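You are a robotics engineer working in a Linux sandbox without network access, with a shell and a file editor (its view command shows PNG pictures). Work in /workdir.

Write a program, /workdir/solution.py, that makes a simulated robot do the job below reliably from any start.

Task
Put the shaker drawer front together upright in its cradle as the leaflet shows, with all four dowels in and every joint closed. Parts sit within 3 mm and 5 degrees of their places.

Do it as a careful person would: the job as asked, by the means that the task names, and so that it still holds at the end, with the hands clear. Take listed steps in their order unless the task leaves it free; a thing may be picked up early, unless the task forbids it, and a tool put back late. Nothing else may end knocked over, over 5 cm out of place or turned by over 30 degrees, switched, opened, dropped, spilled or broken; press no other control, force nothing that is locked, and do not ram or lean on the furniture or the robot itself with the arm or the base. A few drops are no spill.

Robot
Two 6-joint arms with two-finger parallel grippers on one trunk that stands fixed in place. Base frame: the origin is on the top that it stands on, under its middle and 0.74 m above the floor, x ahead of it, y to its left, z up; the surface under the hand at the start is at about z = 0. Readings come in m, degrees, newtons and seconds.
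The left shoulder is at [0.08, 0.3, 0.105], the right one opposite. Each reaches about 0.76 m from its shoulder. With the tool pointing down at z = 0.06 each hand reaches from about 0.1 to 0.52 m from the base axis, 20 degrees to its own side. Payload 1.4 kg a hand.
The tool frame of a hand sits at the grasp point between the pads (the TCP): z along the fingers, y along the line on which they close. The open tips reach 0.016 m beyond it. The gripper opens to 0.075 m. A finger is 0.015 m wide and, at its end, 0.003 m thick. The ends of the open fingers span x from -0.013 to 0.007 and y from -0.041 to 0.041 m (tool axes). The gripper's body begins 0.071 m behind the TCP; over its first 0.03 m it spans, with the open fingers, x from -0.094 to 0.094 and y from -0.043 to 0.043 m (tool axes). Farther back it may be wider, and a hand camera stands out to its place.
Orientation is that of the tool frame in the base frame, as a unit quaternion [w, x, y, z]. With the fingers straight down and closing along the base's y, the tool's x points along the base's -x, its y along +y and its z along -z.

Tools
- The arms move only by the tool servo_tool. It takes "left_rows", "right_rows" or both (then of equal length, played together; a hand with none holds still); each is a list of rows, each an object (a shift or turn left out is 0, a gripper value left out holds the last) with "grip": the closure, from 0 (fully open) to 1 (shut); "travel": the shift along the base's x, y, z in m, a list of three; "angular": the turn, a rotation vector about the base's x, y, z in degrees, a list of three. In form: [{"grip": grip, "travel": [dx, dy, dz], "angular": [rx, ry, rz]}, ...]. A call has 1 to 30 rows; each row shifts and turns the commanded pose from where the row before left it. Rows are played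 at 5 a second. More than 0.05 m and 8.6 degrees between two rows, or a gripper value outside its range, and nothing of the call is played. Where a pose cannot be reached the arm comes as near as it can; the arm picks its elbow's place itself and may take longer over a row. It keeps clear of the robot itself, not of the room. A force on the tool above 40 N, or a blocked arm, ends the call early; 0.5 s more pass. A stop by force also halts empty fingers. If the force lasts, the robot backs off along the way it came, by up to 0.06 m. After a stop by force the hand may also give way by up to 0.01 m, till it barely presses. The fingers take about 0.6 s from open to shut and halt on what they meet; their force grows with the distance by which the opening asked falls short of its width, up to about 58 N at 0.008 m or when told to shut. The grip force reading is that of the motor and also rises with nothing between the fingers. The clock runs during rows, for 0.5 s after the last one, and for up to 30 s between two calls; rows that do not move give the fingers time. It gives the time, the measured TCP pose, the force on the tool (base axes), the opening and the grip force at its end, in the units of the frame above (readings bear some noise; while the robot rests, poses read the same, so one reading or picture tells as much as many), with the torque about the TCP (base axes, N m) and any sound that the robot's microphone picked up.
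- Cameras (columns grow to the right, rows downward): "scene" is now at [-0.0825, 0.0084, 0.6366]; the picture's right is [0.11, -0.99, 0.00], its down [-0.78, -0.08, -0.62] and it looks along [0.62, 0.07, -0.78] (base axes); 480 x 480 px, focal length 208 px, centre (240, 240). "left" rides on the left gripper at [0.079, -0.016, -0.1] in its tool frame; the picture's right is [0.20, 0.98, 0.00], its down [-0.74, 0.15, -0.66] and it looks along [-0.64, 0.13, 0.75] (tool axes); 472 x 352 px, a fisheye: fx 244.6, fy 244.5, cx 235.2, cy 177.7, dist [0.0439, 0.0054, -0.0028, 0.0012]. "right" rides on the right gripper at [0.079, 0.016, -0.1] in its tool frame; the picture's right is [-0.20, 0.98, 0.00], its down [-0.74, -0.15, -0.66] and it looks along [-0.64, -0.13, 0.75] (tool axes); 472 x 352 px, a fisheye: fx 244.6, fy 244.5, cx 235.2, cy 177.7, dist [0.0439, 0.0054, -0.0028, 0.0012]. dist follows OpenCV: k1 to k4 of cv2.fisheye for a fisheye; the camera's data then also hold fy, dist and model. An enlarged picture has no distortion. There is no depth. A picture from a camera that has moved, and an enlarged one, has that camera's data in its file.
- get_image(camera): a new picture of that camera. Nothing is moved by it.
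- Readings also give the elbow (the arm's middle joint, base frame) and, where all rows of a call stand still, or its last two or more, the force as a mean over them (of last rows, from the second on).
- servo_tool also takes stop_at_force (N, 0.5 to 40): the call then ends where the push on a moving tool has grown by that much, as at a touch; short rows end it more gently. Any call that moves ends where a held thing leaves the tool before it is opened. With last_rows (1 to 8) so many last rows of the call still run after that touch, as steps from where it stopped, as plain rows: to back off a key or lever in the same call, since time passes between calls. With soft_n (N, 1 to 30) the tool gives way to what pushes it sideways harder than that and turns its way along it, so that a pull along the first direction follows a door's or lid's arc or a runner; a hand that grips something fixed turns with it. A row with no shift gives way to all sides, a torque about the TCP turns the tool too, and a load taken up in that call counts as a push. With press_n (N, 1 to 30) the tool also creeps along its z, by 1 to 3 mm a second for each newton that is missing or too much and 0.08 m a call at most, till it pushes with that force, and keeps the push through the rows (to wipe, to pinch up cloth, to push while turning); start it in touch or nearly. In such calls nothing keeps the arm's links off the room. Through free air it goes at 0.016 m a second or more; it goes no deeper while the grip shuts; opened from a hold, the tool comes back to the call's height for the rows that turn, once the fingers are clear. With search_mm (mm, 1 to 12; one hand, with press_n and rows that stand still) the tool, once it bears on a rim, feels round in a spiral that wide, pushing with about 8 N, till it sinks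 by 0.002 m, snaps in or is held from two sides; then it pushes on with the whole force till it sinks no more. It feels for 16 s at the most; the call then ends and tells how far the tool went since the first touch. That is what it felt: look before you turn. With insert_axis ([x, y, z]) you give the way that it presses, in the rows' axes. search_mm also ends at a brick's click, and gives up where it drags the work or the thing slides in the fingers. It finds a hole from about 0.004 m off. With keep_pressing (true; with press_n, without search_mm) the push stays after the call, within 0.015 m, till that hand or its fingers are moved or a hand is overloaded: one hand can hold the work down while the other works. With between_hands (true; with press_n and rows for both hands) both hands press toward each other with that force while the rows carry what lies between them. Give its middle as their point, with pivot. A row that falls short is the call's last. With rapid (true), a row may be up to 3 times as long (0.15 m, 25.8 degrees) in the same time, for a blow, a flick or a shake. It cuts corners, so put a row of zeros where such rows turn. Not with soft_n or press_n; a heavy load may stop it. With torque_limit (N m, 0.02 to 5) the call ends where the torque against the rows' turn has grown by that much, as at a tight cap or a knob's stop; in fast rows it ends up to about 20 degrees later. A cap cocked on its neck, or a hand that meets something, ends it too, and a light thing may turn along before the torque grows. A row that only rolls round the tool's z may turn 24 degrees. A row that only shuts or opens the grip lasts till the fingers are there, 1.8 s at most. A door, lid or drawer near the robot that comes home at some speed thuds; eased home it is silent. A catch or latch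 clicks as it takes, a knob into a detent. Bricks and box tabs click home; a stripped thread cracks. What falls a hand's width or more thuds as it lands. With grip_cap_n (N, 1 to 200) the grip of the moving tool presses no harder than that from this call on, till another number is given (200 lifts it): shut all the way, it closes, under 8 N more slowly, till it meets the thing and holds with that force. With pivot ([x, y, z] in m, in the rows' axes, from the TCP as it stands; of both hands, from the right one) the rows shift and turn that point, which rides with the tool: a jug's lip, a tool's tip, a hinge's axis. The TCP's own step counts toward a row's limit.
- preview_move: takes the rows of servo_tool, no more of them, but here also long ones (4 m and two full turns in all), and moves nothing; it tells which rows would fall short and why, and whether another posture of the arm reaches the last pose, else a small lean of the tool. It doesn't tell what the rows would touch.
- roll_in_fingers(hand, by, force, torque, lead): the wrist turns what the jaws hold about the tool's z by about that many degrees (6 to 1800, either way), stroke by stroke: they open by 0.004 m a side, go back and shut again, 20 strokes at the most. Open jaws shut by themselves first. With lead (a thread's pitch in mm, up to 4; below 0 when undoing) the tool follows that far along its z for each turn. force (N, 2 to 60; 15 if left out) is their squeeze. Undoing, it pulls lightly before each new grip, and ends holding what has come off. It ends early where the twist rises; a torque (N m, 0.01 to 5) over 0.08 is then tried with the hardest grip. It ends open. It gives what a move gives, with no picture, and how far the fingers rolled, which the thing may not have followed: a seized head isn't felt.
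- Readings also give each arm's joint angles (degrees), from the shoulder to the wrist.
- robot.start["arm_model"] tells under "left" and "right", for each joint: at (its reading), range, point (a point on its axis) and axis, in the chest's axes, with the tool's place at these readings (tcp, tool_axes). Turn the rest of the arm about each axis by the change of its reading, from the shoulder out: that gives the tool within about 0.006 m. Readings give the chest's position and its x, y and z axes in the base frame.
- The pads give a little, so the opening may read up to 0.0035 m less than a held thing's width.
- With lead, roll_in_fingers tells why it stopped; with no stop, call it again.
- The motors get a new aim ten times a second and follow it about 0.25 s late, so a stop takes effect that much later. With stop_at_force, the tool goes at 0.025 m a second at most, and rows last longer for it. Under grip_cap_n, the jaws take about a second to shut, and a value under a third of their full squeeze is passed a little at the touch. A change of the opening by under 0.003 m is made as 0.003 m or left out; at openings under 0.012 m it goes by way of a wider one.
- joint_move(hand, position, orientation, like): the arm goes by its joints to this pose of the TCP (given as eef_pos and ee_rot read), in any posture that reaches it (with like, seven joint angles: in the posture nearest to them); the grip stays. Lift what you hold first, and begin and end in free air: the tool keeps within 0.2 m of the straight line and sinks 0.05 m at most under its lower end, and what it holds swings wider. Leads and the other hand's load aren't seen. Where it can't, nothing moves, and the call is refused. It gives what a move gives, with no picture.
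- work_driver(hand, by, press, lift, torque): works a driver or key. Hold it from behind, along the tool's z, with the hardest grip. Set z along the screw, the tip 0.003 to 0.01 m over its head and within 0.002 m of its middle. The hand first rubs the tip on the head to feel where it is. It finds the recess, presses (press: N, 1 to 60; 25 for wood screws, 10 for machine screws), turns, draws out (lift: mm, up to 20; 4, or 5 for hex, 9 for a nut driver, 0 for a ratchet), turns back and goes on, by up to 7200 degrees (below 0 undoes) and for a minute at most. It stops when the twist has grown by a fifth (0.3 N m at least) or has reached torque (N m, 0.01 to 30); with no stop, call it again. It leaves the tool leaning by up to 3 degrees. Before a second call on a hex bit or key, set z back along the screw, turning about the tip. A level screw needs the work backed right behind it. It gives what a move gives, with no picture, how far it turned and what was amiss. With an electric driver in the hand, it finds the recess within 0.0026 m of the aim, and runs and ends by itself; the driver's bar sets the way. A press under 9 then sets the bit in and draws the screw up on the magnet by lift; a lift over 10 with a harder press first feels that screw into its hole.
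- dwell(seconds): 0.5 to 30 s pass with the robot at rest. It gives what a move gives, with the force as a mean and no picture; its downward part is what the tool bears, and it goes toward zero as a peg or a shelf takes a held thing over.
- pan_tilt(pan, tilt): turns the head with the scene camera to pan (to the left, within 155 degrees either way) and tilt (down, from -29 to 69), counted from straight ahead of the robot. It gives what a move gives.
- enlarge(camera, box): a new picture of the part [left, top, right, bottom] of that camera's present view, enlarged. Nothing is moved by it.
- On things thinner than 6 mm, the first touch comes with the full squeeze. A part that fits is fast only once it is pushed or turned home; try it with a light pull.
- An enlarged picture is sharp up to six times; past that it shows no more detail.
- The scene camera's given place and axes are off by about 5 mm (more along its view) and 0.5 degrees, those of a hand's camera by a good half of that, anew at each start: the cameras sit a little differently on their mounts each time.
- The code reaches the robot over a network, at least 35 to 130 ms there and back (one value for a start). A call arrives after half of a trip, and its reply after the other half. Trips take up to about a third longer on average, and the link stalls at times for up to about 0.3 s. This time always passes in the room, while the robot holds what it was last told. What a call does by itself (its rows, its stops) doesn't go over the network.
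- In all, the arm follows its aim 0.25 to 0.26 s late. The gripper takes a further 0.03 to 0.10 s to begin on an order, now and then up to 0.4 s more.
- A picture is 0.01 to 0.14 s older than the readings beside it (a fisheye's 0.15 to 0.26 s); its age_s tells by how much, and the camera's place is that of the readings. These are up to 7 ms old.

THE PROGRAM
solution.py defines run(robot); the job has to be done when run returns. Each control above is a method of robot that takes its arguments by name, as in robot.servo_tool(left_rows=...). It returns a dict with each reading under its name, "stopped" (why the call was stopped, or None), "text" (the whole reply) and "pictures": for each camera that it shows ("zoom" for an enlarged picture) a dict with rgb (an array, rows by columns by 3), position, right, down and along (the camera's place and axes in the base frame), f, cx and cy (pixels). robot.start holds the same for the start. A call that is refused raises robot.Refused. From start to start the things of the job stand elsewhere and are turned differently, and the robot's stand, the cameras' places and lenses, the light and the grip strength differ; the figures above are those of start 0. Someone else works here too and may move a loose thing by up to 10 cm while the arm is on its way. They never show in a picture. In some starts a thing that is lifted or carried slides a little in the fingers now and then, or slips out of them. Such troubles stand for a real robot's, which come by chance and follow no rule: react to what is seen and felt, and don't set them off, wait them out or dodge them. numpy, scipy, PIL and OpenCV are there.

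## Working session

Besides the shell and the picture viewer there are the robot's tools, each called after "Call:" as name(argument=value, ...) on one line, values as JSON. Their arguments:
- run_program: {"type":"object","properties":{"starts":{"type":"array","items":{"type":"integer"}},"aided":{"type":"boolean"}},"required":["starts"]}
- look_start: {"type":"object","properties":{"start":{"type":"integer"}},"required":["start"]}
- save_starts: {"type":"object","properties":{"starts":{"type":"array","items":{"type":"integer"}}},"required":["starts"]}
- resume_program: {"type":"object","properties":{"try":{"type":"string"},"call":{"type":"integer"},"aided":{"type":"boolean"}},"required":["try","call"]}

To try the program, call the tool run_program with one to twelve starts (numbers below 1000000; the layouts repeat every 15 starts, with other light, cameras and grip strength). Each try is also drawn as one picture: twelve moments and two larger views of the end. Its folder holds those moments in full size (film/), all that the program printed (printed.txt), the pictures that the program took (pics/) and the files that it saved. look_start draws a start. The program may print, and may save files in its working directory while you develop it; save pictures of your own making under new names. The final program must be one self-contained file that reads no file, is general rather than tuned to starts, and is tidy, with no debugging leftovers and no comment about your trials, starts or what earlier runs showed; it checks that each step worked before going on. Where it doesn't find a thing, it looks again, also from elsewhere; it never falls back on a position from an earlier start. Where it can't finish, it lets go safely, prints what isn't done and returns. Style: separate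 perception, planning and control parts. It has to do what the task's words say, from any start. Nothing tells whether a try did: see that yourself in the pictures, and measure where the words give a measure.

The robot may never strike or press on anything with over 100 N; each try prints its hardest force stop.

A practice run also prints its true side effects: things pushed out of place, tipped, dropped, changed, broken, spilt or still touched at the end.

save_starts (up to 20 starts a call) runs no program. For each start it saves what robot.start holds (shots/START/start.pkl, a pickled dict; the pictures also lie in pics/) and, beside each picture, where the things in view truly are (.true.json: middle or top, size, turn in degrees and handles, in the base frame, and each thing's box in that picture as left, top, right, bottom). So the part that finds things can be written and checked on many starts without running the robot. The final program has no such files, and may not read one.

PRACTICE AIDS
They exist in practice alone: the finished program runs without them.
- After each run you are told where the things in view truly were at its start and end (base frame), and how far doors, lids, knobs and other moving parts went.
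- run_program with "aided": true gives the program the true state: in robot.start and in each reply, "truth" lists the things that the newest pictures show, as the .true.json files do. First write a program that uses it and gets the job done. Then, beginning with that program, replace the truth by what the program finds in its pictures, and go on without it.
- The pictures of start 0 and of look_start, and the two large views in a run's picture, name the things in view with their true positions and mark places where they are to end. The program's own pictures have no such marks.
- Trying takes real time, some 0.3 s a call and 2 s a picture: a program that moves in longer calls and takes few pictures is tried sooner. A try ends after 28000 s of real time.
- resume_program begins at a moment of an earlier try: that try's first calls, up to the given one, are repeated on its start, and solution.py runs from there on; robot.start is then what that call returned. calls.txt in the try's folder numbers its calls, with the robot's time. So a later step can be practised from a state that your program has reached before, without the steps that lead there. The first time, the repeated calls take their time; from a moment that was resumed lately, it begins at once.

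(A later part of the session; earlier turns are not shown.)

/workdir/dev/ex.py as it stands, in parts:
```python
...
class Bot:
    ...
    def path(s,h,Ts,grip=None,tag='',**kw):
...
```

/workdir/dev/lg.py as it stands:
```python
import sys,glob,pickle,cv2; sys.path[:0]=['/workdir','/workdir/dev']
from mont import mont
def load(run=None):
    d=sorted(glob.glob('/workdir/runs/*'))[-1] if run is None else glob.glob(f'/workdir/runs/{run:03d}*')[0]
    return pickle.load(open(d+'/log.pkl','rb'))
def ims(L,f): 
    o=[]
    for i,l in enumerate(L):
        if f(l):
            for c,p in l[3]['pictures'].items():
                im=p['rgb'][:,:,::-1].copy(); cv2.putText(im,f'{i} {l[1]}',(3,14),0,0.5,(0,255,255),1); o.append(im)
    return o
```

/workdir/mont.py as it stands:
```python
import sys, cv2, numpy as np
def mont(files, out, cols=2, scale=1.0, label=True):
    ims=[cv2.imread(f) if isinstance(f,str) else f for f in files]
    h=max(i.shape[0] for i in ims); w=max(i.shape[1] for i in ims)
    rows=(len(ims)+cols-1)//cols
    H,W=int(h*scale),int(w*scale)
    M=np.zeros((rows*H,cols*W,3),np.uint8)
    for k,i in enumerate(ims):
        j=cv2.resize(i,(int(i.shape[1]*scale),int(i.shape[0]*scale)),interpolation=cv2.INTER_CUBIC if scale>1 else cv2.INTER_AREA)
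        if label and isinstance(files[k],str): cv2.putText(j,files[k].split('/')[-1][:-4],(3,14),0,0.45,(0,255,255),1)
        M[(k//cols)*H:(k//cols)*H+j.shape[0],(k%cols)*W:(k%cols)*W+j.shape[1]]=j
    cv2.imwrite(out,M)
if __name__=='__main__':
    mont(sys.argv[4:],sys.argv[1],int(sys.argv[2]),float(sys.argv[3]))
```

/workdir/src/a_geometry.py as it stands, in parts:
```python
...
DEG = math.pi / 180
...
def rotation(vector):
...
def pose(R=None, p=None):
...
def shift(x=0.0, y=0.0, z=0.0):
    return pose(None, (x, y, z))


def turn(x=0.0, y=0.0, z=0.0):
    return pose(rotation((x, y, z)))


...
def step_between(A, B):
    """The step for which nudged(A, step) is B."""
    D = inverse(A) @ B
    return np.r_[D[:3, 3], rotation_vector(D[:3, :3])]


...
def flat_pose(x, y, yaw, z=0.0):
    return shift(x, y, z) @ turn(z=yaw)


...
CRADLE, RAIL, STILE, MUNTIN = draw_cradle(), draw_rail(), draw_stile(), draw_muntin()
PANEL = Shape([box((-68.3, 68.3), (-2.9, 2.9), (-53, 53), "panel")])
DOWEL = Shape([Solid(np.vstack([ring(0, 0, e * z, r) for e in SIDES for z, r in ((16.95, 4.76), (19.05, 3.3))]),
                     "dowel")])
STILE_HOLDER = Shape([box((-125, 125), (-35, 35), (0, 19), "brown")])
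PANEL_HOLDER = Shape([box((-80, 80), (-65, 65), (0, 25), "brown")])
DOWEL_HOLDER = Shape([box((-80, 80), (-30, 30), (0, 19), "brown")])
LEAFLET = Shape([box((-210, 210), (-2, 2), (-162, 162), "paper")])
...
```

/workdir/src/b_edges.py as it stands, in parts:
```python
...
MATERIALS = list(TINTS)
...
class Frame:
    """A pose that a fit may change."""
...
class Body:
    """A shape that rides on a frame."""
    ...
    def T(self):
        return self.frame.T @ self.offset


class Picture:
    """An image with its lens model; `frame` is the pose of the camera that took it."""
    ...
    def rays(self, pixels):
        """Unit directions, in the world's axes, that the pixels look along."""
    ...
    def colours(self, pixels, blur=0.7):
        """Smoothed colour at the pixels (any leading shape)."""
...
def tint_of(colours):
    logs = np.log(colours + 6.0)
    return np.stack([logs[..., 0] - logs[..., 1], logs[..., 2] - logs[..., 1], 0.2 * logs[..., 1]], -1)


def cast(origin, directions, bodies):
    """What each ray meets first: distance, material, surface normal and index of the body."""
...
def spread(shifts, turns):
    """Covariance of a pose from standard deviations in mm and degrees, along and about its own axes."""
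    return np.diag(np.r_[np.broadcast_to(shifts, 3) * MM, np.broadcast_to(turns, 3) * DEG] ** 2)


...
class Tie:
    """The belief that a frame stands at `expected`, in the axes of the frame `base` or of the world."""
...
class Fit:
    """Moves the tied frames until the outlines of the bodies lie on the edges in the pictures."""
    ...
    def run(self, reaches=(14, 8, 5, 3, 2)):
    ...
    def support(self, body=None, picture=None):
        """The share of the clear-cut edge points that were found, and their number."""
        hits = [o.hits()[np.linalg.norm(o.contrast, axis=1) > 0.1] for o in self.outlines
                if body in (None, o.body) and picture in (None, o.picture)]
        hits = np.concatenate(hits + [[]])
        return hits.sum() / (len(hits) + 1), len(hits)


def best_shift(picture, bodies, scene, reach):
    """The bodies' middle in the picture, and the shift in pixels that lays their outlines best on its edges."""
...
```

Call:
run_program(starts=[0,1,2,3,4,5,6,7])

```text
start 0: the program ran to its end; ended at 15 s after 9 calls; force stops 0; side effects: none; picture: runs/008_start0/film.png
truly, at the start (base frame, m): grooved rail middle [0.222, 0.306, 0.025], turned -99.0 degrees; grooved rail middle [0.249, -0.206, 0.025], turned -94.0 degrees; middle muntin middle [0.548, 0.423, 0.064], turned -66.0 degrees; end stile middle [0.513, 0.501, 0.064], turned -66.0 degrees; inset panel middle [0.461, -0.28, 0.06], turned -105.0 degrees; wooden dowel middle [0.359, -0.264, 0.025], turned -17.0 degrees; wooden dowel middle [0.335, -0.341, 0.025], turned -17.0 degrees; end stile middle [0.582, 0.345, 0.064], turned 114.0 degrees; inset panel middle [0.542, -0.301, 0.06], turned -105.0 degrees; wooden dowel middle [0.347, -0.303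, 0.025], turned -17.0 degrees; wooden dowel middle [0.323, -0.379, 0.025], turned -17.0 degrees; dowel holder middle [0.341, -0.322, 0.01], turned -107.0 degrees; panel holder middle [0.501, -0.291, 0.013], turned -105.0 degrees; stile holder middle [0.548, 0.423, 0.01], turned -66.0 degrees; leaflet middle [0.575, 0.041, 0.133], turned -84.0 degrees
truly, at the end (base frame, m): grooved rail middle [0.222, 0.306, 0.025], turned -99.0 degrees; grooved rail middle [0.249, -0.206, 0.025], turned -94.0 degrees; middle muntin middle [0.548, 0.423, 0.064], turned -66.0 degrees; end stile middle [0.513, 0.501, 0.064], turned -66.0 degrees; inset panel middle [0.461, -0.28, 0.06], turned -105.0 degrees; end stile middle [0.582, 0.345, 0.064], turned 114.0 degrees; inset panel middle [0.542, -0.301, 0.06], turned -105.0 degrees
left [-3.1, -44.7, 0.0, 70.3, 60.3, 86.6, 0.1] None
right [-1.9, -44.9, 0.0, 69.7, 60.5, 87.8, 0.0] None
[  0.36630925 178.41245146] [479.62015704 395.16945161]

start 1: the program ran to its end; ended at 14 s after 9 calls; force stops 0; side effects: none; picture: runs/008_start1/film.png
truly, at the start (base frame, m): grooved rail middle [0.291, 0.389, 0.025], turned -89.0 degrees; grooved rail middle [0.168, -0.18, 0.025], turned -90.0 degrees; middle muntin middle [0.531, 0.448, 0.064], turned -61.0 degrees; end stile middle [0.489, 0.522, 0.064], turned -61.0 degrees; inset panel middle [0.472, -0.277, 0.06], turned -92.0 degrees; wooden dowel middle [0.303, -0.253, 0.025], turned 0.0 degrees; wooden dowel middle [0.303, -0.333, 0.025], turned 0.0 degrees; end stile middle [0.572, 0.374, 0.064], turned 119.0 degrees; inset panel middle [0.556, -0.28, 0.06], turned -92.0 degrees; wooden dowel middle [0.303, -0.293, 0.025], turned 0.0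 degrees; wooden dowel middle [0.303, -0.373, 0.025], turned 0.0 degrees; dowel holder middle [0.303, -0.313, 0.01], turned -90.0 degrees; panel holder middle [0.514, -0.278, 0.013], turned -92.0 degrees; stile holder middle [0.531, 0.448, 0.01], turned -61.0 degrees; leaflet middle [0.562, 0.047, 0.133], turned -94.0 degrees
truly, at the end (base frame, m): grooved rail middle [0.291, 0.389, 0.025], turned -89.0 degrees; grooved rail middle [0.168, -0.18, 0.025], turned -90.0 degrees; middle muntin middle [0.531, 0.448, 0.064], turned -61.0 degrees; end stile middle [0.489, 0.522, 0.064], turned -61.0 degrees; inset panel middle [0.472, -0.277, 0.06], turned -92.0 degrees; end stile middle [0.572, 0.374, 0.064], turned 119.0 degrees; inset panel middle [0.556, -0.28, 0.06], turned -92.0 degrees
left [0.0, -45.0, 0.0, 70.4, 60.2, 89.6, -0.3] None
right [-2.0, -44.9, 0.0, 70.3, 60.0, 87.5, 0.2] None
[  2.43155341 137.80168146] [479.3673687  381.96206385]

start 2: the program ran to its end; ended at 14 s after 6 calls; force stops 0; side effects: none; picture: runs/008_start2/film.png
truly, at the start (base frame, m): grooved rail middle [0.206, 0.398, 0.025], turned -109.0 degrees; grooved rail middle [0.166, -0.171, 0.025], turned -84.0 degrees; middle muntin middle [0.423, 0.434, 0.064], turned -107.0 degrees; end stile middle [0.449, 0.515, 0.064], turned -107.0 degrees; inset panel middle [0.484, -0.281, 0.06], turned -75.0 degrees; wooden dowel middle [0.26, -0.174, 0.025], turned 32.0 degrees; wooden dowel middle [0.302, -0.242, 0.025], turned 32.0 degrees; end stile middle [0.398, 0.353, 0.064], turned 73.0 degrees; inset panel middle [0.565, -0.258, 0.06], turned -75.0 degrees; wooden dowel middle [0.281, -0.208, 0.025], turned 32.0 degrees; wooden dowel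 middle [0.323, -0.276, 0.025], turned 32.0 degrees; panel holder middle [0.525, -0.269, 0.013], turned -75.0 degrees; dowel holder middle [0.292, -0.225, 0.01], turned -58.0 degrees; stile holder middle [0.423, 0.434, 0.01], turned -107.0 degrees; leaflet middle [0.564, 0.067, 0.133], turned -92.0 degrees
truly, at the end (base frame, m): grooved rail middle [0.206, 0.398, 0.025], turned -109.0 degrees; grooved rail middle [0.166, -0.171, 0.025], turned -84.0 degrees; middle muntin middle [0.423, 0.434, 0.064], turned -107.0 degrees; end stile middle [0.449, 0.515, 0.064], turned -107.0 degrees; inset panel middle [0.484, -0.281, 0.06], turned -75.0 degrees; wooden dowel middle [0.302, -0.242, 0.025], turned 32.0 degrees; end stile middle [0.398, 0.353, 0.064], turned 73.0 degrees; inset panel middle [0.565, -0.258, 0.06], turned -75.0 degrees; wooden dowel middle [0.281, -0.208, 0.025], turned 32.0 degrees; wooden dowel middle [0.323, -0.276, 0.025], turned 32.0 degrees
left [-0.4, -44.7, 0.0, 69.5, 60.5, 89.1, -0.3] None
right [1.6, -44.9, 0.0, 70.1, 60.4, 91.4, 0.0] None
[  9.89663526 182.51373896] [479.40302628 401.75221628]

start 3: the program ran to its end; ended at 14 s after 9 calls; force stops 0; side effects: none; picture: runs/008_start3/film.png
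truly, at the start (base frame, m): grooved rail middle [0.142, -0.084, 0.025], turned -91.0 degrees; grooved rail middle [0.1, -0.559, 0.025], turned -96.0 degrees; middle muntin middle [0.443, 0.144, 0.064], turned -77.0 degrees; end stile middle [0.424, 0.227, 0.064], turned -77.0 degrees; inset panel middle [0.364, -0.588, 0.06], turned -105.0 degrees; wooden dowel middle [0.262, -0.628, 0.025], turned 9.0 degrees; end stile middle [0.462, 0.061, 0.064], turned 103.0 degrees; inset panel middle [0.445, -0.609, 0.06], turned -105.0 degrees; wooden dowel middle [0.268, -0.668, 0.025], turned 9.0 degrees; stile holder middle [0.443, 0.144, 0.01], turned -77.0 degrees; dowel holder middle [0.259, -0.608, 0.01], turned -81.0 degrees; panel holder middle [0.404, -0.598, 0.013], turned -105.0 degrees
truly, at the end (base frame, m): grooved rail middle [0.142, -0.084, 0.025], turned -91.0 degrees; grooved rail middle [0.1, -0.559, 0.025], turned -96.0 degrees; middle muntin middle [0.443, 0.144, 0.064], turned -77.0 degrees; end stile middle [0.424, 0.227, 0.064], turned -77.0 degrees; inset panel middle [0.364, -0.588, 0.06], turned -105.0 degrees; end stile middle [0.462, 0.061, 0.064], turned 103.0 degrees; inset panel middle [0.445, -0.609, 0.06], turned -105.0 degrees
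left [-1.5, -44.9, 0.0, 70.3, 60.2, 89.5, 0.0] None
right [-2.2, -44.7, 0.0, 69.8, 60.1, 87.7, -0.3] None
[  0.8562619  109.93100629] [470.31434283 414.34607615]

start 4: the program ran to its end; ended at 13 s after 6 calls; force stops 0; side effects: none; picture: runs/008_start4/film.png
truly, at the start (base frame, m): grooved rail middle [0.274, 0.303, 0.025], turned -102.0 degrees; grooved rail middle [0.151, -0.202, 0.025], turned -85.0 degrees; middle muntin middle [0.502, 0.464, 0.064], turned -88.0 degrees; end stile middle [0.5, 0.549, 0.064], turned -88.0 degrees; inset panel middle [0.519, -0.271, 0.06], turned -124.0 degrees; wooden dowel middle [0.305, -0.221, 0.025], turned -39.0 degrees; wooden dowel middle [0.254, -0.284, 0.025], turned -39.0 degrees; end stile middle [0.505, 0.379, 0.064], turned 92.0 degrees; inset panel middle [0.588, -0.318, 0.06], turned -124.0 degrees; wooden dowel middle [0.279, -0.253, 0.025], turned -39.0 degrees; wooden dowel middle [0.229, -0.315, 0.025], turned -39.0 degrees; dowel holder middle [0.267, -0.268, 0.01], turned -129.0 degrees; panel holder middle [0.554, -0.295, 0.013], turned -124.0 degrees; stile holder middle [0.502, 0.464, 0.01], turned -88.0 degrees; leaflet middle [0.58, 0.111, 0.133], turned -90.0 degrees
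truly, at the end (base frame, m): grooved rail middle [0.274, 0.303, 0.025], turned -102.0 degrees; grooved rail middle [0.151, -0.202, 0.025], turned -85.0 degrees; middle muntin middle [0.502, 0.464, 0.064], turned -88.0 degrees; end stile middle [0.5, 0.549, 0.064], turned -88.0 degrees; inset panel middle [0.519, -0.271, 0.06], turned -124.0 degrees; wooden dowel middle [0.305, -0.221, 0.025], turned -39.0 degrees; wooden dowel middle [0.254, -0.284, 0.025], turned -39.0 degrees; end stile middle [0.505, 0.379, 0.064], turned 92.0 degrees; inset panel middle [0.588, -0.318, 0.06], turned -124.0 degrees; wooden dowel middle [0.279, -0.253, 0.025], turned -39.0 degrees; wooden dowel middle [0.229, -0.315, 0.025], turned -39.0 degrees
left [-0.7, -45.0, 0.0, 70.2, 60.0, 88.8, 0.0] None
right [0.0, -44.8, 0.0, 70.1, 60.1, 89.4, -0.1] None
[  0.89774521 184.5201685 ] [478.39799838 413.51368683]

start 5: the program ran to its end; ended at 14 s after 9 calls; force stops 0; side effects: none; picture: runs/008_start5/film.png
truly, at the start (base frame, m): grooved rail middle [0.219, 0.383, 0.025], turned -93.0 degrees; grooved rail middle [0.179, -0.223, 0.025], turned -92.0 degrees; middle muntin middle [0.48, 0.473, 0.064], turned -98.0 degrees; end stile middle [0.491, 0.557, 0.064], turned -98.0 degrees; inset panel middle [0.456, -0.284, 0.06], turned -105.0 degrees; wooden dowel middle [0.317, -0.254, 0.025], turned 16.0 degrees; wooden dowel middle [0.34, -0.33, 0.025], turned 16.0 degrees; end stile middle [0.468, 0.389, 0.064], turned 82.0 degrees; inset panel middle [0.537, -0.306, 0.06], turned -105.0 degrees; wooden dowel middle [0.328, -0.292, 0.025], turned 16.0 degrees; wooden dowel middle [0.351, -0.369, 0.025], turned 16.0 degrees; dowel holder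 middle [0.334, -0.311, 0.01], turned -74.0 degrees; panel holder middle [0.496, -0.295, 0.013], turned -105.0 degrees; stile holder middle [0.48, 0.473, 0.01], turned -98.0 degrees; leaflet middle [0.591, 0.074, 0.133], turned -85.0 degrees
truly, at the end (base frame, m): grooved rail middle [0.219, 0.383, 0.025], turned -93.0 degrees; grooved rail middle [0.179, -0.223, 0.025], turned -92.0 degrees; middle muntin middle [0.48, 0.473, 0.064], turned -98.0 degrees; end stile middle [0.491, 0.557, 0.064], turned -98.0 degrees; inset panel middle [0.456, -0.284, 0.06], turned -105.0 degrees; wooden dowel middle [0.34, -0.33, 0.025], turned 16.0 degrees; end stile middle [0.468, 0.389, 0.064], turned 82.0 degrees; inset panel middle [0.537, -0.306, 0.06], turned -105.0 degrees; wooden dowel middle [0.351, -0.369, 0.025], turned 16.0 degrees
left [-0.7, -44.8, 0.0, 70.1, 60.3, 89.3, -0.1] None
right [0.4, -44.6, 0.0, 69.8, 60.5, 90.3, -0.1] None
[  0.20547689 126.6102133 ] [477.74164128 386.31092378]

start 6: the program ran to its end; ended at 15 s after 9 calls; force stops 0; side effects: none; picture: runs/008_start6/film.png
truly, at the start (base frame, m): grooved rail middle [0.313, 0.329, 0.025], turned -109.0 degrees; grooved rail middle [0.207, -0.256, 0.025], turned -91.0 degrees; middle muntin middle [0.505, 0.462, 0.064], turned -120.0 degrees; end stile middle [0.547, 0.536, 0.064], turned -120.0 degrees; inset panel middle [0.513, -0.284, 0.06], turned -111.0 degrees; wooden dowel middle [0.278, -0.19, 0.025], turned 21.0 degrees; wooden dowel middle [0.307, -0.265, 0.025], turned 21.0 degrees; end stile middle [0.462, 0.389, 0.064], turned 60.0 degrees; inset panel middle [0.592, -0.315, 0.06], turned -111.0 degrees; wooden dowel middle [0.293, -0.228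, 0.025], turned 21.0 degrees; wooden dowel middle [0.322, -0.302, 0.025], turned 21.0 degrees; dowel holder middle [0.3, -0.246, 0.01], turned -69.0 degrees; panel holder middle [0.553, -0.3, 0.013], turned -111.0 degrees; stile holder middle [0.505, 0.462, 0.01], turned -120.0 degrees; leaflet middle [0.58, 0.095, 0.133], turned -102.0 degrees
truly, at the end (base frame, m): grooved rail middle [0.313, 0.329, 0.025], turned -109.0 degrees; grooved rail middle [0.207, -0.256, 0.025], turned -91.0 degrees; middle muntin middle [0.505, 0.462, 0.064], turned -120.0 degrees; end stile middle [0.547, 0.536, 0.064], turned -120.0 degrees; inset panel middle [0.513, -0.284, 0.06], turned -111.0 degrees; end stile middle [0.462, 0.389, 0.064], turned 60.0 degrees; inset panel middle [0.592, -0.315, 0.06], turned -111.0 degrees
left [-1.1, -44.7, 0.0, 70.2, 60.1, 89.0, -0.2] None
right [0.8, -45.9, 0.0, 71.2, 60.0, 90.6, 0.0] None
[  2.12733055 178.90421963] [479.77894942 385.29586495]

start 7: the program ran to its end; ended at 14 s after 9 calls; force stops 0; side effects: none; picture: runs/008_start7/film.png
truly, at the start (base frame, m): grooved rail middle [0.125, 0.012, 0.025], turned -88.0 degrees; grooved rail middle [0.215, -0.46, 0.025], turned -106.0 degrees; middle muntin middle [0.49, 0.17, 0.064], turned -62.0 degrees; end stile middle [0.45, 0.245, 0.064], turned -62.0 degrees; inset panel middle [0.44, -0.602, 0.06], turned -90.0 degrees; wooden dowel middle [0.344, -0.583, 0.025], turned -6.0 degrees; end stile middle [0.53, 0.095, 0.064], turned 118.0 degrees; inset panel middle [0.524, -0.603, 0.06], turned -90.0 degrees; wooden dowel middle [0.339, -0.623, 0.025], turned -6.0 degrees; stile holder middle [0.49, 0.17, 0.01], turned -62.0 degrees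; dowel holder middle [0.346, -0.563, 0.01], turned -96.0 degrees; panel holder middle [0.482, -0.603, 0.013], turned -90.0 degrees
truly, at the end (base frame, m): grooved rail middle [0.125, 0.012, 0.025], turned -88.0 degrees; grooved rail middle [0.215, -0.46, 0.025], turned -106.0 degrees; middle muntin middle [0.49, 0.17, 0.064], turned -62.0 degrees; end stile middle [0.45, 0.245, 0.064], turned -62.0 degrees; inset panel middle [0.44, -0.602, 0.06], turned -90.0 degrees; end stile middle [0.53, 0.095, 0.064], turned 118.0 degrees; inset panel middle [0.524, -0.603, 0.06], turned -90.0 degrees
left [1.7, -44.8, 0.0, 69.9, 60.6, 92.3, 0.0] None
right [-0.6, -44.6, 0.0, 69.6, 60.4, 88.8, -0.1] None
[  0.88575093 111.90159504] [473.42600981 417.78138077]
```

Call:
run_program(starts=[8,9,10,11,12,13,14])

```text
start 8: the program ran to its end; ended at 14 s after 6 calls; force stops 0; side effects: none; picture: runs/009_start8/film.png
truly, at the start (base frame, m): grooved rail middle [0.291, 0.41, 0.025], turned -93.0 degrees; grooved rail middle [0.156, -0.24, 0.025], turned -93.0 degrees; middle muntin middle [0.473, 0.451, 0.064], turned -107.0 degrees; end stile middle [0.499, 0.532, 0.064], turned -107.0 degrees; inset panel middle [0.498, -0.271, 0.06], turned -85.0 degrees; wooden dowel middle [0.33, -0.23, 0.025], turned -37.0 degrees; wooden dowel middle [0.281, -0.294, 0.025], turned -37.0 degrees; end stile middle [0.448, 0.37, 0.064], turned 73.0 degrees; inset panel middle [0.582, -0.263, 0.06], turned -85.0 degrees; wooden dowel middle [0.306, -0.262, 0.025], turned -37.0 degrees; wooden dowel middle [0.257, -0.326, 0.025], turned -37.0 degrees; dowel holder middle [0.293, -0.278, 0.01], turned -127.0 degrees; panel holder middle [0.54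, -0.267, 0.013], turned -85.0 degrees; stile holder middle [0.473, 0.451, 0.01], turned -107.0 degrees; leaflet middle [0.56, 0.077, 0.133], turned -89.0 degrees
truly, at the end (base frame, m): grooved rail middle [0.291, 0.41, 0.025], turned -93.0 degrees; grooved rail middle [0.156, -0.24, 0.025], turned -93.0 degrees; middle muntin middle [0.473, 0.451, 0.064], turned -107.0 degrees; end stile middle [0.499, 0.532, 0.064], turned -107.0 degrees; inset panel middle [0.498, -0.271, 0.06], turned -85.0 degrees; wooden dowel middle [0.281, -0.294, 0.025], turned -37.0 degrees; end stile middle [0.448, 0.37, 0.064], turned 73.0 degrees; inset panel middle [0.582, -0.263, 0.06], turned -85.0 degrees; wooden dowel middle [0.306, -0.262, 0.025], turned -37.0 degrees; wooden dowel middle [0.257, -0.326, 0.025], turned -37.0 degrees
left [0.3, -44.5, 0.0, 69.6, 60.5, 89.2, -0.2] None
right [0.4, -45.3, 0.0, 70.9, 59.6, 90.6, 0.1] None
[  3.32278732 189.33506015] [479.67181516 400.09602378]

start 9: the program ran to its end; ended at 14 s after 9 calls; force stops 0; side effects: none; picture: runs/009_start9/film.png
truly, at the start (base frame, m): grooved rail middle [0.222, 0.351, 0.025], turned -91.0 degrees; grooved rail middle [0.178, -0.104, 0.025], turned -78.0 degrees; middle muntin middle [0.399, 0.429, 0.064], turned -74.0 degrees; end stile middle [0.375, 0.51, 0.064], turned -74.0 degrees; inset panel middle [0.414, -0.268, 0.06], turned -82.0 degrees; wooden dowel middle [0.301, -0.237, 0.025], turned 6.0 degrees; wooden dowel middle [0.309, -0.316, 0.025], turned 6.0 degrees; end stile middle [0.423, 0.347, 0.064], turned 106.0 degrees; inset panel middle [0.499, -0.256, 0.06], turned -82.0 degrees; wooden dowel middle [0.305, -0.277, 0.025], turned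 6.0 degrees; wooden dowel middle [0.313, -0.356, 0.025], turned 6.0 degrees; panel holder middle [0.457, -0.262, 0.013], turned -82.0 degrees; dowel holder middle [0.307, -0.296, 0.01], turned -84.0 degrees; stile holder middle [0.399, 0.429, 0.01], turned -74.0 degrees; leaflet middle [0.597, 0.146, 0.133], turned -87.0 degrees
truly, at the end (base frame, m): grooved rail middle [0.222, 0.351, 0.025], turned -91.0 degrees; grooved rail middle [0.178, -0.104, 0.025], turned -78.0 degrees; middle muntin middle [0.399, 0.429, 0.064], turned -74.0 degrees; end stile middle [0.375, 0.51, 0.064], turned -74.0 degrees; inset panel middle [0.414, -0.268, 0.06], turned -82.0 degrees; end stile middle [0.423, 0.347, 0.064], turned 106.0 degrees; inset panel middle [0.499, -0.256, 0.06], turned -82.0 degrees
left [1.3, -44.5, 0.0, 69.3, 60.9, 91.7, -0.2] None
right [0.2, -44.9, 0.0, 69.6, 60.7, 89.4, 0.0] None
[  4.54919322 140.63409136] [479.89210287 402.16337437]

start 10: the program ran to its end; ended at 14 s after 9 calls; force stops 0; side effects: none; picture: runs/009_start10/film.png
truly, at the start (base frame, m): grooved rail middle [0.253, 0.324, 0.025], turned -96.0 degrees; grooved rail middle [0.192, -0.14, 0.025], turned -71.0 degrees; middle muntin middle [0.426, 0.377, 0.064], turned -69.0 degrees; end stile middle [0.395, 0.457, 0.064], turned -69.0 degrees; inset panel middle [0.475, -0.297, 0.06], turned -104.0 degrees; wooden dowel middle [0.32, -0.211, 0.025], turned 20.0 degrees; wooden dowel middle [0.348, -0.286, 0.025], turned 20.0 degrees; end stile middle [0.456, 0.298, 0.064], turned 111.0 degrees; inset panel middle [0.557, -0.318, 0.06], turned -104.0 degrees; wooden dowel middle [0.334, -0.249, 0.025], turned 20.0 degrees; wooden dowel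 middle [0.361, -0.324, 0.025], turned 20.0 degrees; dowel holder middle [0.341, -0.267, 0.01], turned -70.0 degrees; stile holder middle [0.426, 0.377, 0.01], turned -69.0 degrees; panel holder middle [0.516, -0.307, 0.013], turned -104.0 degrees; leaflet middle [0.619, 0.06, 0.133], turned -90.0 degrees
truly, at the end (base frame, m): grooved rail middle [0.253, 0.324, 0.025], turned -96.0 degrees; grooved rail middle [0.192, -0.14, 0.025], turned -71.0 degrees; middle muntin middle [0.426, 0.377, 0.064], turned -69.0 degrees; end stile middle [0.395, 0.457, 0.064], turned -69.0 degrees; inset panel middle [0.475, -0.297, 0.06], turned -104.0 degrees; end stile middle [0.456, 0.298, 0.064], turned 111.0 degrees; inset panel middle [0.557, -0.318, 0.06], turned -104.0 degrees
left [2.0, -45.3, 0.0, 70.8, 59.7, 92.5, -0.2] None
right [-0.7, -44.6, 0.0, 69.5, 60.4, 90.0, 0.0] None
[  1.60867987 106.56819444] [479.7388656  349.82404384]

start 11: the program ran to its end; ended at 14 s after 6 calls; force stops 0; side effects: none; picture: runs/009_start11/film.png
truly, at the start (base frame, m): grooved rail middle [0.319, 0.348, 0.025], turned -102.0 degrees; grooved rail middle [0.254, -0.225, 0.025], turned -85.0 degrees; middle muntin middle [0.523, 0.456, 0.064], turned -84.0 degrees; end stile middle [0.514, 0.54, 0.064], turned -84.0 degrees; inset panel middle [0.413, -0.307, 0.06], turned -98.0 degrees; wooden dowel middle [0.33, -0.222, 0.025], turned -2.0 degrees; wooden dowel middle [0.328, -0.302, 0.025], turned -2.0 degrees; end stile middle [0.531, 0.371, 0.064], turned 96.0 degrees; inset panel middle [0.496, -0.319, 0.06], turned -98.0 degrees; wooden dowel middle [0.329, -0.262, 0.025], turned -2.0 degrees; wooden dowel middle [0.327, -0.342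, 0.025], turned -2.0 degrees; dowel holder middle [0.328, -0.282, 0.01], turned -92.0 degrees; panel holder middle [0.455, -0.313, 0.013], turned -98.0 degrees; stile holder middle [0.523, 0.456, 0.01], turned -84.0 degrees; leaflet middle [0.588, 0.011, 0.133], turned -86.0 degrees
truly, at the end (base frame, m): grooved rail middle [0.319, 0.348, 0.025], turned -102.0 degrees; grooved rail middle [0.254, -0.225, 0.025], turned -85.0 degrees; middle muntin middle [0.523, 0.456, 0.064], turned -84.0 degrees; end stile middle [0.514, 0.54, 0.064], turned -84.0 degrees; inset panel middle [0.413, -0.307, 0.06], turned -98.0 degrees; wooden dowel middle [0.33, -0.222, 0.025], turned -2.0 degrees; wooden dowel middle [0.328, -0.302, 0.025], turned -2.0 degrees; end stile middle [0.531, 0.371, 0.064], turned 96.0 degrees; inset panel middle [0.496, -0.319, 0.06], turned -98.0 degrees; wooden dowel middle [0.329, -0.262, 0.025], turned -2.0 degrees; wooden dowel middle [0.327, -0.342, 0.025], turned -2.0 degrees
left [1.2, -44.7, 0.0, 69.7, 60.5, 91.8, -0.4] None
right [-0.1, -45.1, 0.0, 70.0, 60.5, 89.3, 0.1] None
[  1.95793957 196.93544901] [478.70539792 451.21097223]

start 12: the program ran to its end; ended at 13 s after 6 calls; force stops 0; side effects: none; picture: runs/009_start12/film.png
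truly, at the start (base frame, m): grooved rail middle [0.14, 0.248, 0.025], turned -94.0 degrees; grooved rail middle [0.21, -0.263, 0.025], turned -84.0 degrees; middle muntin middle [0.423, 0.476, 0.064], turned -121.0 degrees; end stile middle [0.466, 0.549, 0.064], turned -121.0 degrees; inset panel middle [0.412, -0.258, 0.06], turned -87.0 degrees; wooden dowel middle [0.298, -0.22, 0.025], turned 2.0 degrees; wooden dowel middle [0.301, -0.3, 0.025], turned 2.0 degrees; end stile middle [0.379, 0.403, 0.064], turned 59.0 degrees; inset panel middle [0.496, -0.253, 0.06], turned -87.0 degrees; wooden dowel middle [0.299, -0.26, 0.025], turned 2.0 degrees; wooden dowel middle [0.302, -0.34, 0.025], turned 2.0 degrees; panel holder middle [0.454, -0.255, 0.013], turned -87.0 degrees; dowel holder middle [0.3, -0.28, 0.01], turned -88.0 degrees; stile holder middle [0.423, 0.476, 0.01], turned -121.0 degrees; leaflet middle [0.548, 0.073, 0.133], turned -90.0 degrees
truly, at the end (base frame, m): grooved rail middle [0.14, 0.248, 0.025], turned -94.0 degrees; grooved rail middle [0.21, -0.263, 0.025], turned -84.0 degrees; middle muntin middle [0.423, 0.476, 0.064], turned -121.0 degrees; end stile middle [0.466, 0.549, 0.064], turned -121.0 degrees; inset panel middle [0.412, -0.258, 0.06], turned -87.0 degrees; wooden dowel middle [0.301, -0.3, 0.025], turned 2.0 degrees; end stile middle [0.379, 0.403, 0.064], turned 59.0 degrees; inset panel middle [0.496, -0.253, 0.06], turned -87.0 degrees; wooden dowel middle [0.299, -0.26, 0.025], turned 2.0 degrees; wooden dowel middle [0.302, -0.34, 0.025], turned 2.0 degrees
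left [-0.9, -44.8, 0.0, 70.1, 60.2, 89.3, -0.1] None
right [0.0, -45.1, 0.0, 70.5, 60.0, 89.7, -0.1] None
[  2.89956147 181.59904167] [478.70647422 382.42033469]

start 13: the program ran to its end; ended at 14 s after 9 calls; force stops 0; side effects: none; picture: runs/009_start13/film.png
truly, at the start (base frame, m): grooved rail middle [0.208, 0.342, 0.025], turned -100.0 degrees; grooved rail middle [0.153, -0.159, 0.025], turned -92.0 degrees; middle muntin middle [0.495, 0.423, 0.064], turned -77.0 degrees; end stile middle [0.476, 0.506, 0.064], turned -77.0 degrees; inset panel middle [0.441, -0.313, 0.06], turned -72.0 degrees; wooden dowel middle [0.242, -0.234, 0.025], turned 3.0 degrees; end stile middle [0.513, 0.34, 0.064], turned 103.0 degrees; inset panel middle [0.521, -0.287, 0.06], turned -72.0 degrees; wooden dowel middle [0.24, -0.194, 0.025], turned 3.0 degrees; wooden dowel middle [0.244, -0.274, 0.025], turned 3.0 degrees; panel holder middle [0.481, -0.3, 0.013], turned -72.0 degrees; dowel holder middle [0.241, -0.214, 0.01], turned -87.0 degrees; stile holder middle [0.495, 0.423, 0.01], turned -77.0 degrees; leaflet middle [0.535, 0.051, 0.133], turned -87.0 degrees
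truly, at the end (base frame, m): grooved rail middle [0.208, 0.342, 0.025], turned -100.0 degrees; grooved rail middle [0.153, -0.159, 0.025], turned -92.0 degrees; middle muntin middle [0.495, 0.423, 0.064], turned -77.0 degrees; end stile middle [0.476, 0.506, 0.064], turned -77.0 degrees; inset panel middle [0.441, -0.313, 0.06], turned -72.0 degrees; end stile middle [0.513, 0.34, 0.064], turned 103.0 degrees; inset panel middle [0.521, -0.287, 0.06], turned -72.0 degrees
left [1.5, -44.9, 0.0, 70.0, 60.2, 92.1, -0.3] None
right [1.8, -45.0, 0.0, 70.5, 60.3, 92.4, -0.1] None
[ 12.20198823 178.88462089] [479.97822444 409.89324772]

start 14: the program ran to its end; ended at 14 s after 9 calls; force stops 0; side effects: none; picture: runs/009_start14/film.png
truly, at the start (base frame, m): grooved rail middle [0.253, 0.374, 0.025], turned -97.0 degrees; grooved rail middle [0.197, -0.259, 0.025], turned -99.0 degrees; middle muntin middle [0.485, 0.454, 0.064], turned -93.0 degrees; end stile middle [0.49, 0.539, 0.064], turned -93.0 degrees; inset panel middle [0.498, -0.297, 0.06], turned -81.0 degrees; wooden dowel middle [0.318, -0.255, 0.025], turned -15.0 degrees; wooden dowel middle [0.298, -0.332, 0.025], turned -15.0 degrees; end stile middle [0.48, 0.369, 0.064], turned 87.0 degrees; inset panel middle [0.581, -0.283, 0.06], turned -81.0 degrees; wooden dowel middle [0.308, -0.294, 0.025], turned -15.0 degrees; wooden dowel middle [0.287, -0.371, 0.025], turned -15.0 degrees; dowel holder middle [0.303, -0.313, 0.01], turned -105.0 degrees; panel holder middle [0.54, -0.29, 0.013], turned -81.0 degrees; stile holder middle [0.485, 0.454, 0.01], turned -93.0 degrees; leaflet middle [0.577, 0.074, 0.133], turned -95.0 degrees
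truly, at the end (base frame, m): grooved rail middle [0.253, 0.374, 0.025], turned -97.0 degrees; grooved rail middle [0.197, -0.259, 0.025], turned -99.0 degrees; middle muntin middle [0.485, 0.454, 0.064], turned -93.0 degrees; end stile middle [0.49, 0.539, 0.064], turned -93.0 degrees; inset panel middle [0.498, -0.297, 0.06], turned -81.0 degrees; end stile middle [0.48, 0.369, 0.064], turned 87.0 degrees; inset panel middle [0.581, -0.283, 0.06], turned -81.0 degrees
left [-1.2, -44.8, 0.0, 70.2, 60.3, 89.1, -0.1] None
right [1.3, -45.1, 0.0, 70.4, 60.1, 91.4, 0.0] None
[  2.0935287  146.80110793] [479.80272096 359.39058004]
```

```bash
cd /workdir/dev; cat > t.py <<'E'
from lg import *
o=[]
for S in (0,1,3,7):
    L=pickle.load(open(f'/workdir/runs/008_start{S}/log.pkl','rb')); 
    I=ims(L,lambda l:l[0]in('get_image','enlarge')); o+=I[:4]
mont(o,'/workdir/view/a.png',4)
E
python t.py
```

```text
(no output)
```

View /workdir/view/a.png

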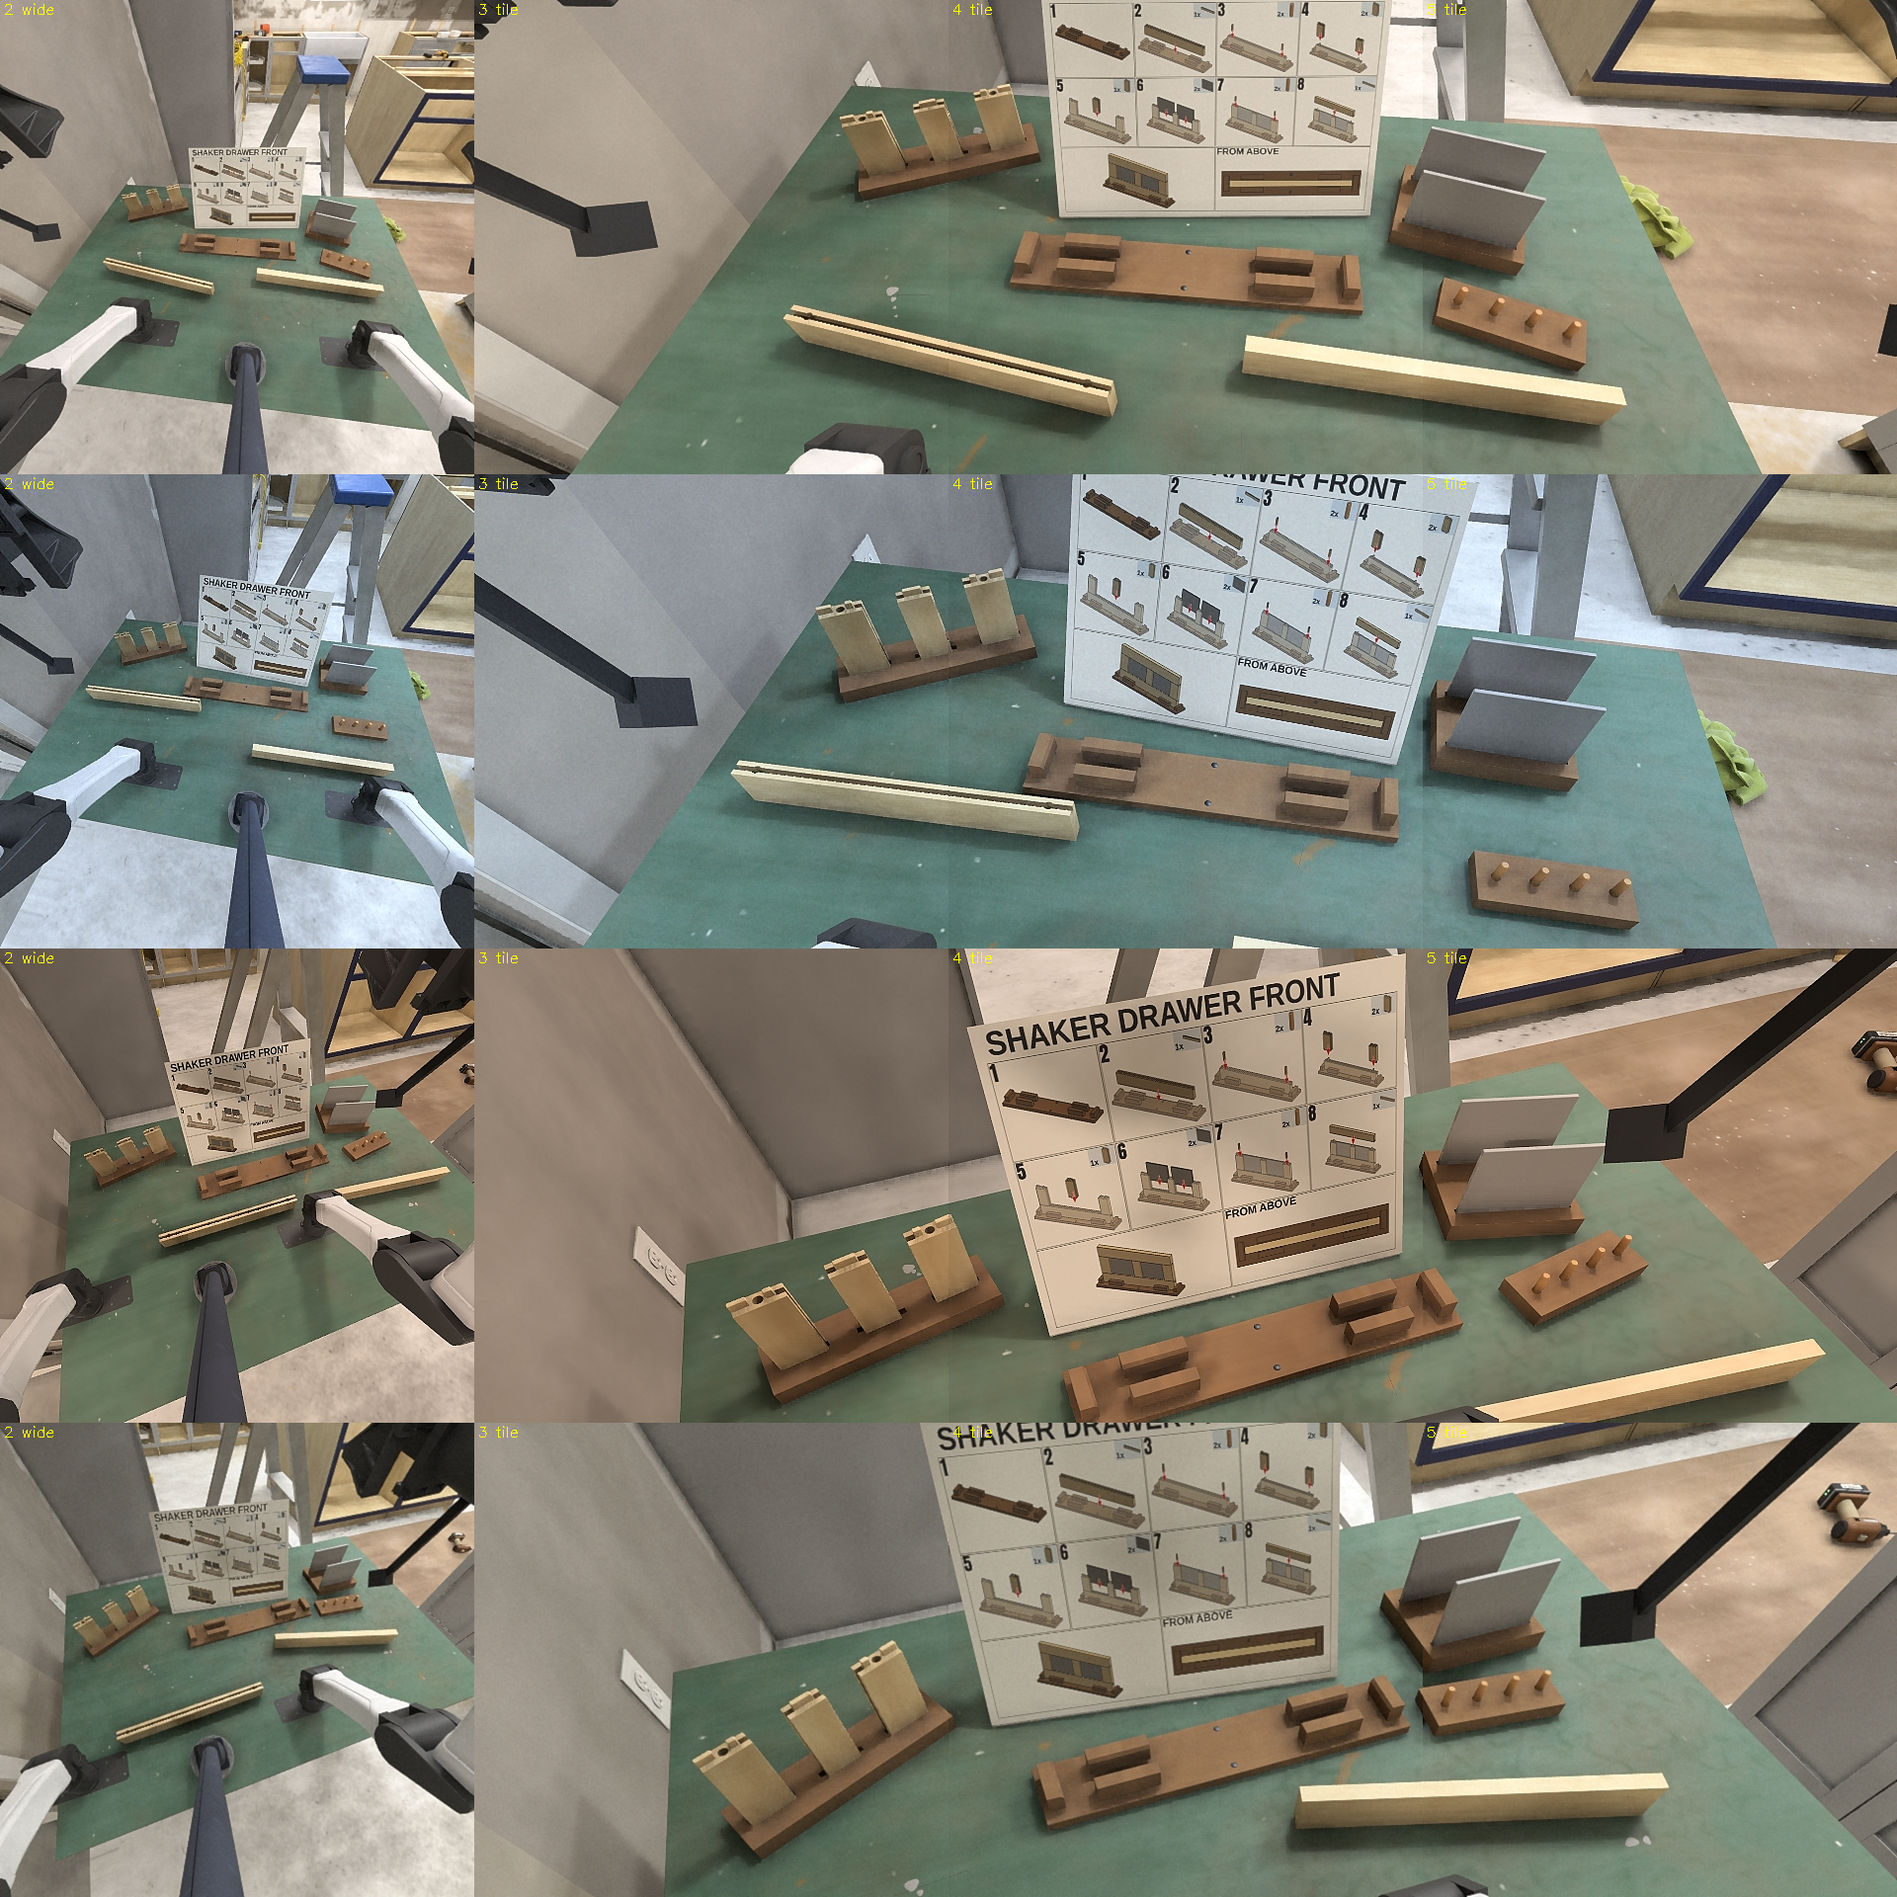

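```bash
cd /workdir; cat >> src/b_edges.py <<'E'


def mosaic(wide, tiles, scale):
    """One picture, `scale` times the size of the wide one, with the enlarged tiles pasted in."""
    data = dict(wide, f=wide["f"] * scale, cx=wide["cx"] * scale, cy=wide["cy"] * scale)
    data["rgb"] = cv2.resize(np.asarray(wide["rgb"]), None, fx=scale, fy=scale, interpolation=cv2.INTER_CUBIC)
    for tile in tiles:
        k = data["f"] / tile["f"]
        placing = np.array([[k, 0, data["cx"] - 0.5 - k * (tile["cx"] - 0.5)],
                            [0, k, data["cy"] - 0.5 - k * (tile["cy"] - 0.5)]])
        cv2.warpAffine(np.asarray(tile["rgb"]), placing, data["rgb"].shape[1::-1], data["rgb"], cv2.INTER_LINEAR,
                       cv2.BORDER_TRANSPARENT)
    return data
E
cat > dev/data.py <<'E'
import sys; sys.path[:0]=['/workdir/dev','/workdir/src','/workdir']
from c_search import *
import pickle,time,json,glob
from mont import mont
LEAN=shift(z=.1325)@turn(x=-36*DEG)
def truth(S):
    d={}
    for f in glob.glob(f'/workdir/shots/*/pics/*.true.json'):
        if int(f.split('/')[3])%15==S%15:
            for x in json.load(open(f))['things']: d.setdefault((x['name'],round(x['centre'][0]*50+.013),round(x['centre'][1]*50+.013)),x)
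    return list(d.values())
def survey_data(S):
    L=pickle.load(open(glob.glob(f'/workdir/runs/00[89]_start{S}/log.pkl')[0],'rb'))
    wide=L[2][3]['pictures']['scene']; tiles=[l[3]['pictures']['zoom'] for l in L[3:]]
    return wide,tiles
SH={'grooved rail':RAIL,'middle muntin':MUNTIN,'end stile':STILE,'inset panel':PANEL,'wooden dowel':DOWEL,'dowel holder':DOWEL_HOLDER,'panel holder':PANEL_HOLDER,'stile holder':STILE_HOLDER,'leaflet':LEAFLET}
def true_bodies(S):
    B=[]
    for x in truth(S):
        c=x['centre']; T=flat_pose(c[0],c[1],x['yaw']*DEG,0 if 'holder' in x['name'] or x['name']=='leaflet' else c[2])
        if x['name']=='leaflet': T=T@LEAN
        if x['tilt']>170: T=T@turn(x=np.pi)
        B.append(Body(x['name'],SH[x['name']],Frame(T)))
    return B
E
cat > dev/t.py <<'E'
from data import *
np.set_printoptions(suppress=True,precision=2,linewidth=200)
allv={}
for S in range(15):
    w,t=survey_data(S); p=Picture(mosaic(w,t,3)); B=true_bodies(S)
    f=Fit([(p,[b for b in B if b.shape is not LEAFLET])],B,[Tie(p.frame,spread(6,.6))]); 
    c,sft=best_shift(p,B,B,30); r0,r1=p.rays(np.array([c,c+sft])); p.frame.T=pose(rotation(np.cross(r1,r0))@p.frame.T[:3,:3],p.frame.T[:3,3]); f.run()
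    g=np.stack(np.meshgrid(np.arange(1,1440,3),np.arange(1,1440,3)),-1).reshape(-1,2)+.5
    ry=p.rays(g); d,m,n,o=cast(p.frame.T[:3,3],ry,B); X=p.frame.T[:3,3]+ry*d[:,None]
    tn=tint_of(p.colours(g.reshape(480,480,2),1.0)); m=m.reshape(480,480); n=n.reshape(480,480,3); X=X.reshape(480,480,3)
    er=lambda k:ndimage.binary_erosion(k,iterations=1)
    tab=np.median(tn[er(m==0)&(X[...,0]>.15)&(X[...,0]<.3)&(np.abs(X[...,1]+.1)<.3)],0)
    s=f'{S} sup{f.support()[0]:.2f} tab{tab}'
    for k in(1,2,3,4,5):
        for nm,sel in(('top',n[...,2]>.9),('side',n[...,2]<.9)):
            v=tn[er((m==k)&sel)]
            if len(v)>3: allv.setdefault((MATERIALS[k],nm),[]).append(np.median(v,0)-tab); allv.setdefault((MATERIALS[k],nm,'abs'),[]).append(np.median(v,0))
    print(s,step_between(p.given,p.frame.T)*[1000,1000,1000,57,57,57])
for k,v in sorted(allv.items()): print(k,np.mean(v,0),np.std(v,0),len(v))
E
cd dev; python t.py
```

```text
0 sup0.91 tab[-0.1  -0.16  0.98] [ 0.33  2.22  6.39  0.65 -0.19  0.55]
1 sup0.92 tab[-0.23 -0.03  0.99] [-4.02 -3.   -4.24  0.01  0.37  0.1 ]
2 sup0.89 tab[-0.14 -0.15  0.95] [-1.96 -1.54 -5.3   0.34 -0.14  0.17]
3 sup0.93 tab[-0.08 -0.23  0.95] [ 2.51  2.36  6.46 -0.07 -0.42 -0.21]
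4 sup0.76 tab[-0.14 -0.11  0.95] [ 5.74 -1.3   0.66 -0.01 -0.32 -0.46]
5 sup0.90 tab[-0.15 -0.12  0.98] [ 7.41 -3.03 -0.54  0.02 -0.36 -0.43]
6 sup0.91 tab[-0.13 -0.15  0.92] [ 0.82 -1.13 -4.5   0.01  0.3   0.35]
7 sup0.94 tab[-0.18 -0.17  0.96] [ 2.69  2.54  4.01 -0.55  0.43  0.01]
8 sup0.81 tab[-0.07 -0.18  0.99] [ -3.32  -2.2  -10.16  -0.35   0.34   0.69]
9 sup0.89 tab[-0.14 -0.1   0.97] [ 0.09  4.08 -1.79  0.1   0.08  0.14]
10 sup0.94 tab[-0.15 -0.12  0.98] [-0.36  2.81 -3.35  0.26 -0.48  0.31]
11 sup0.87 tab[-0.06 -0.2   0.94] [ 1.63  2.94  4.24 -0.07  0.2   0.64]
12 sup0.74 tab[-0.1  -0.18  0.97] [-1.92 -2.08  2.58  0.15 -0.19  0.08]
13 sup0.93 tab[-0.16 -0.14  0.93] [ 1.25 -1.84  2.72  0.6  -0.14 -0.15]
14 sup0.90 tab[-0.22 -0.07  0.96] [ 1.71 -2.37  1.05 -0.51  0.07  0.41]
('brown', 'side') [ 0.38 -0.18 -0.15] [0.02 0.01 0.02] 15
('brown', 'side', 'abs') [ 0.25 -0.32  0.81] [0.06 0.04 0.02] 15
('brown', 'top') [ 0.38 -0.13 -0.03] [0.02 0.01 0.01] 15
('brown', 'top', 'abs') [ 0.25 -0.28  0.93] [0.05 0.05 0.02] 15
('dowel', 'side') [ 0.49 -0.36 -0.07] [0.02 0.02 0.02] 15
('dowel', 'side', 'abs') [ 0.36 -0.5   0.89] [0.05 0.05 0.02] 15
('panel', 'side') [ 0.18  0.06 -0.04] [0.02 0.01 0.02] 15
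('panel', 'side', 'abs') [ 0.05 -0.08  0.92] [0.05 0.04 0.02] 15
('paper', 'side') [0.16 0.06 0.08] [0.01 0.01 0.01] 13
('paper', 'side', 'abs') [ 0.03 -0.07  1.04] [0.05 0.04 0.02] 13
('wood', 'side') [ 0.28 -0.17 -0.01] [0.02 0.01 0.01] 15
('wood', 'side', 'abs') [ 0.15 -0.31  0.95] [0.05 0.05 0.02] 15
('wood', 'top') [ 0.21 -0.04  0.12] [0.03 0.02 0.01] 15
('wood', 'top', 'abs') [ 0.07 -0.18  1.08] [0.04 0.04 0.02] 15
```

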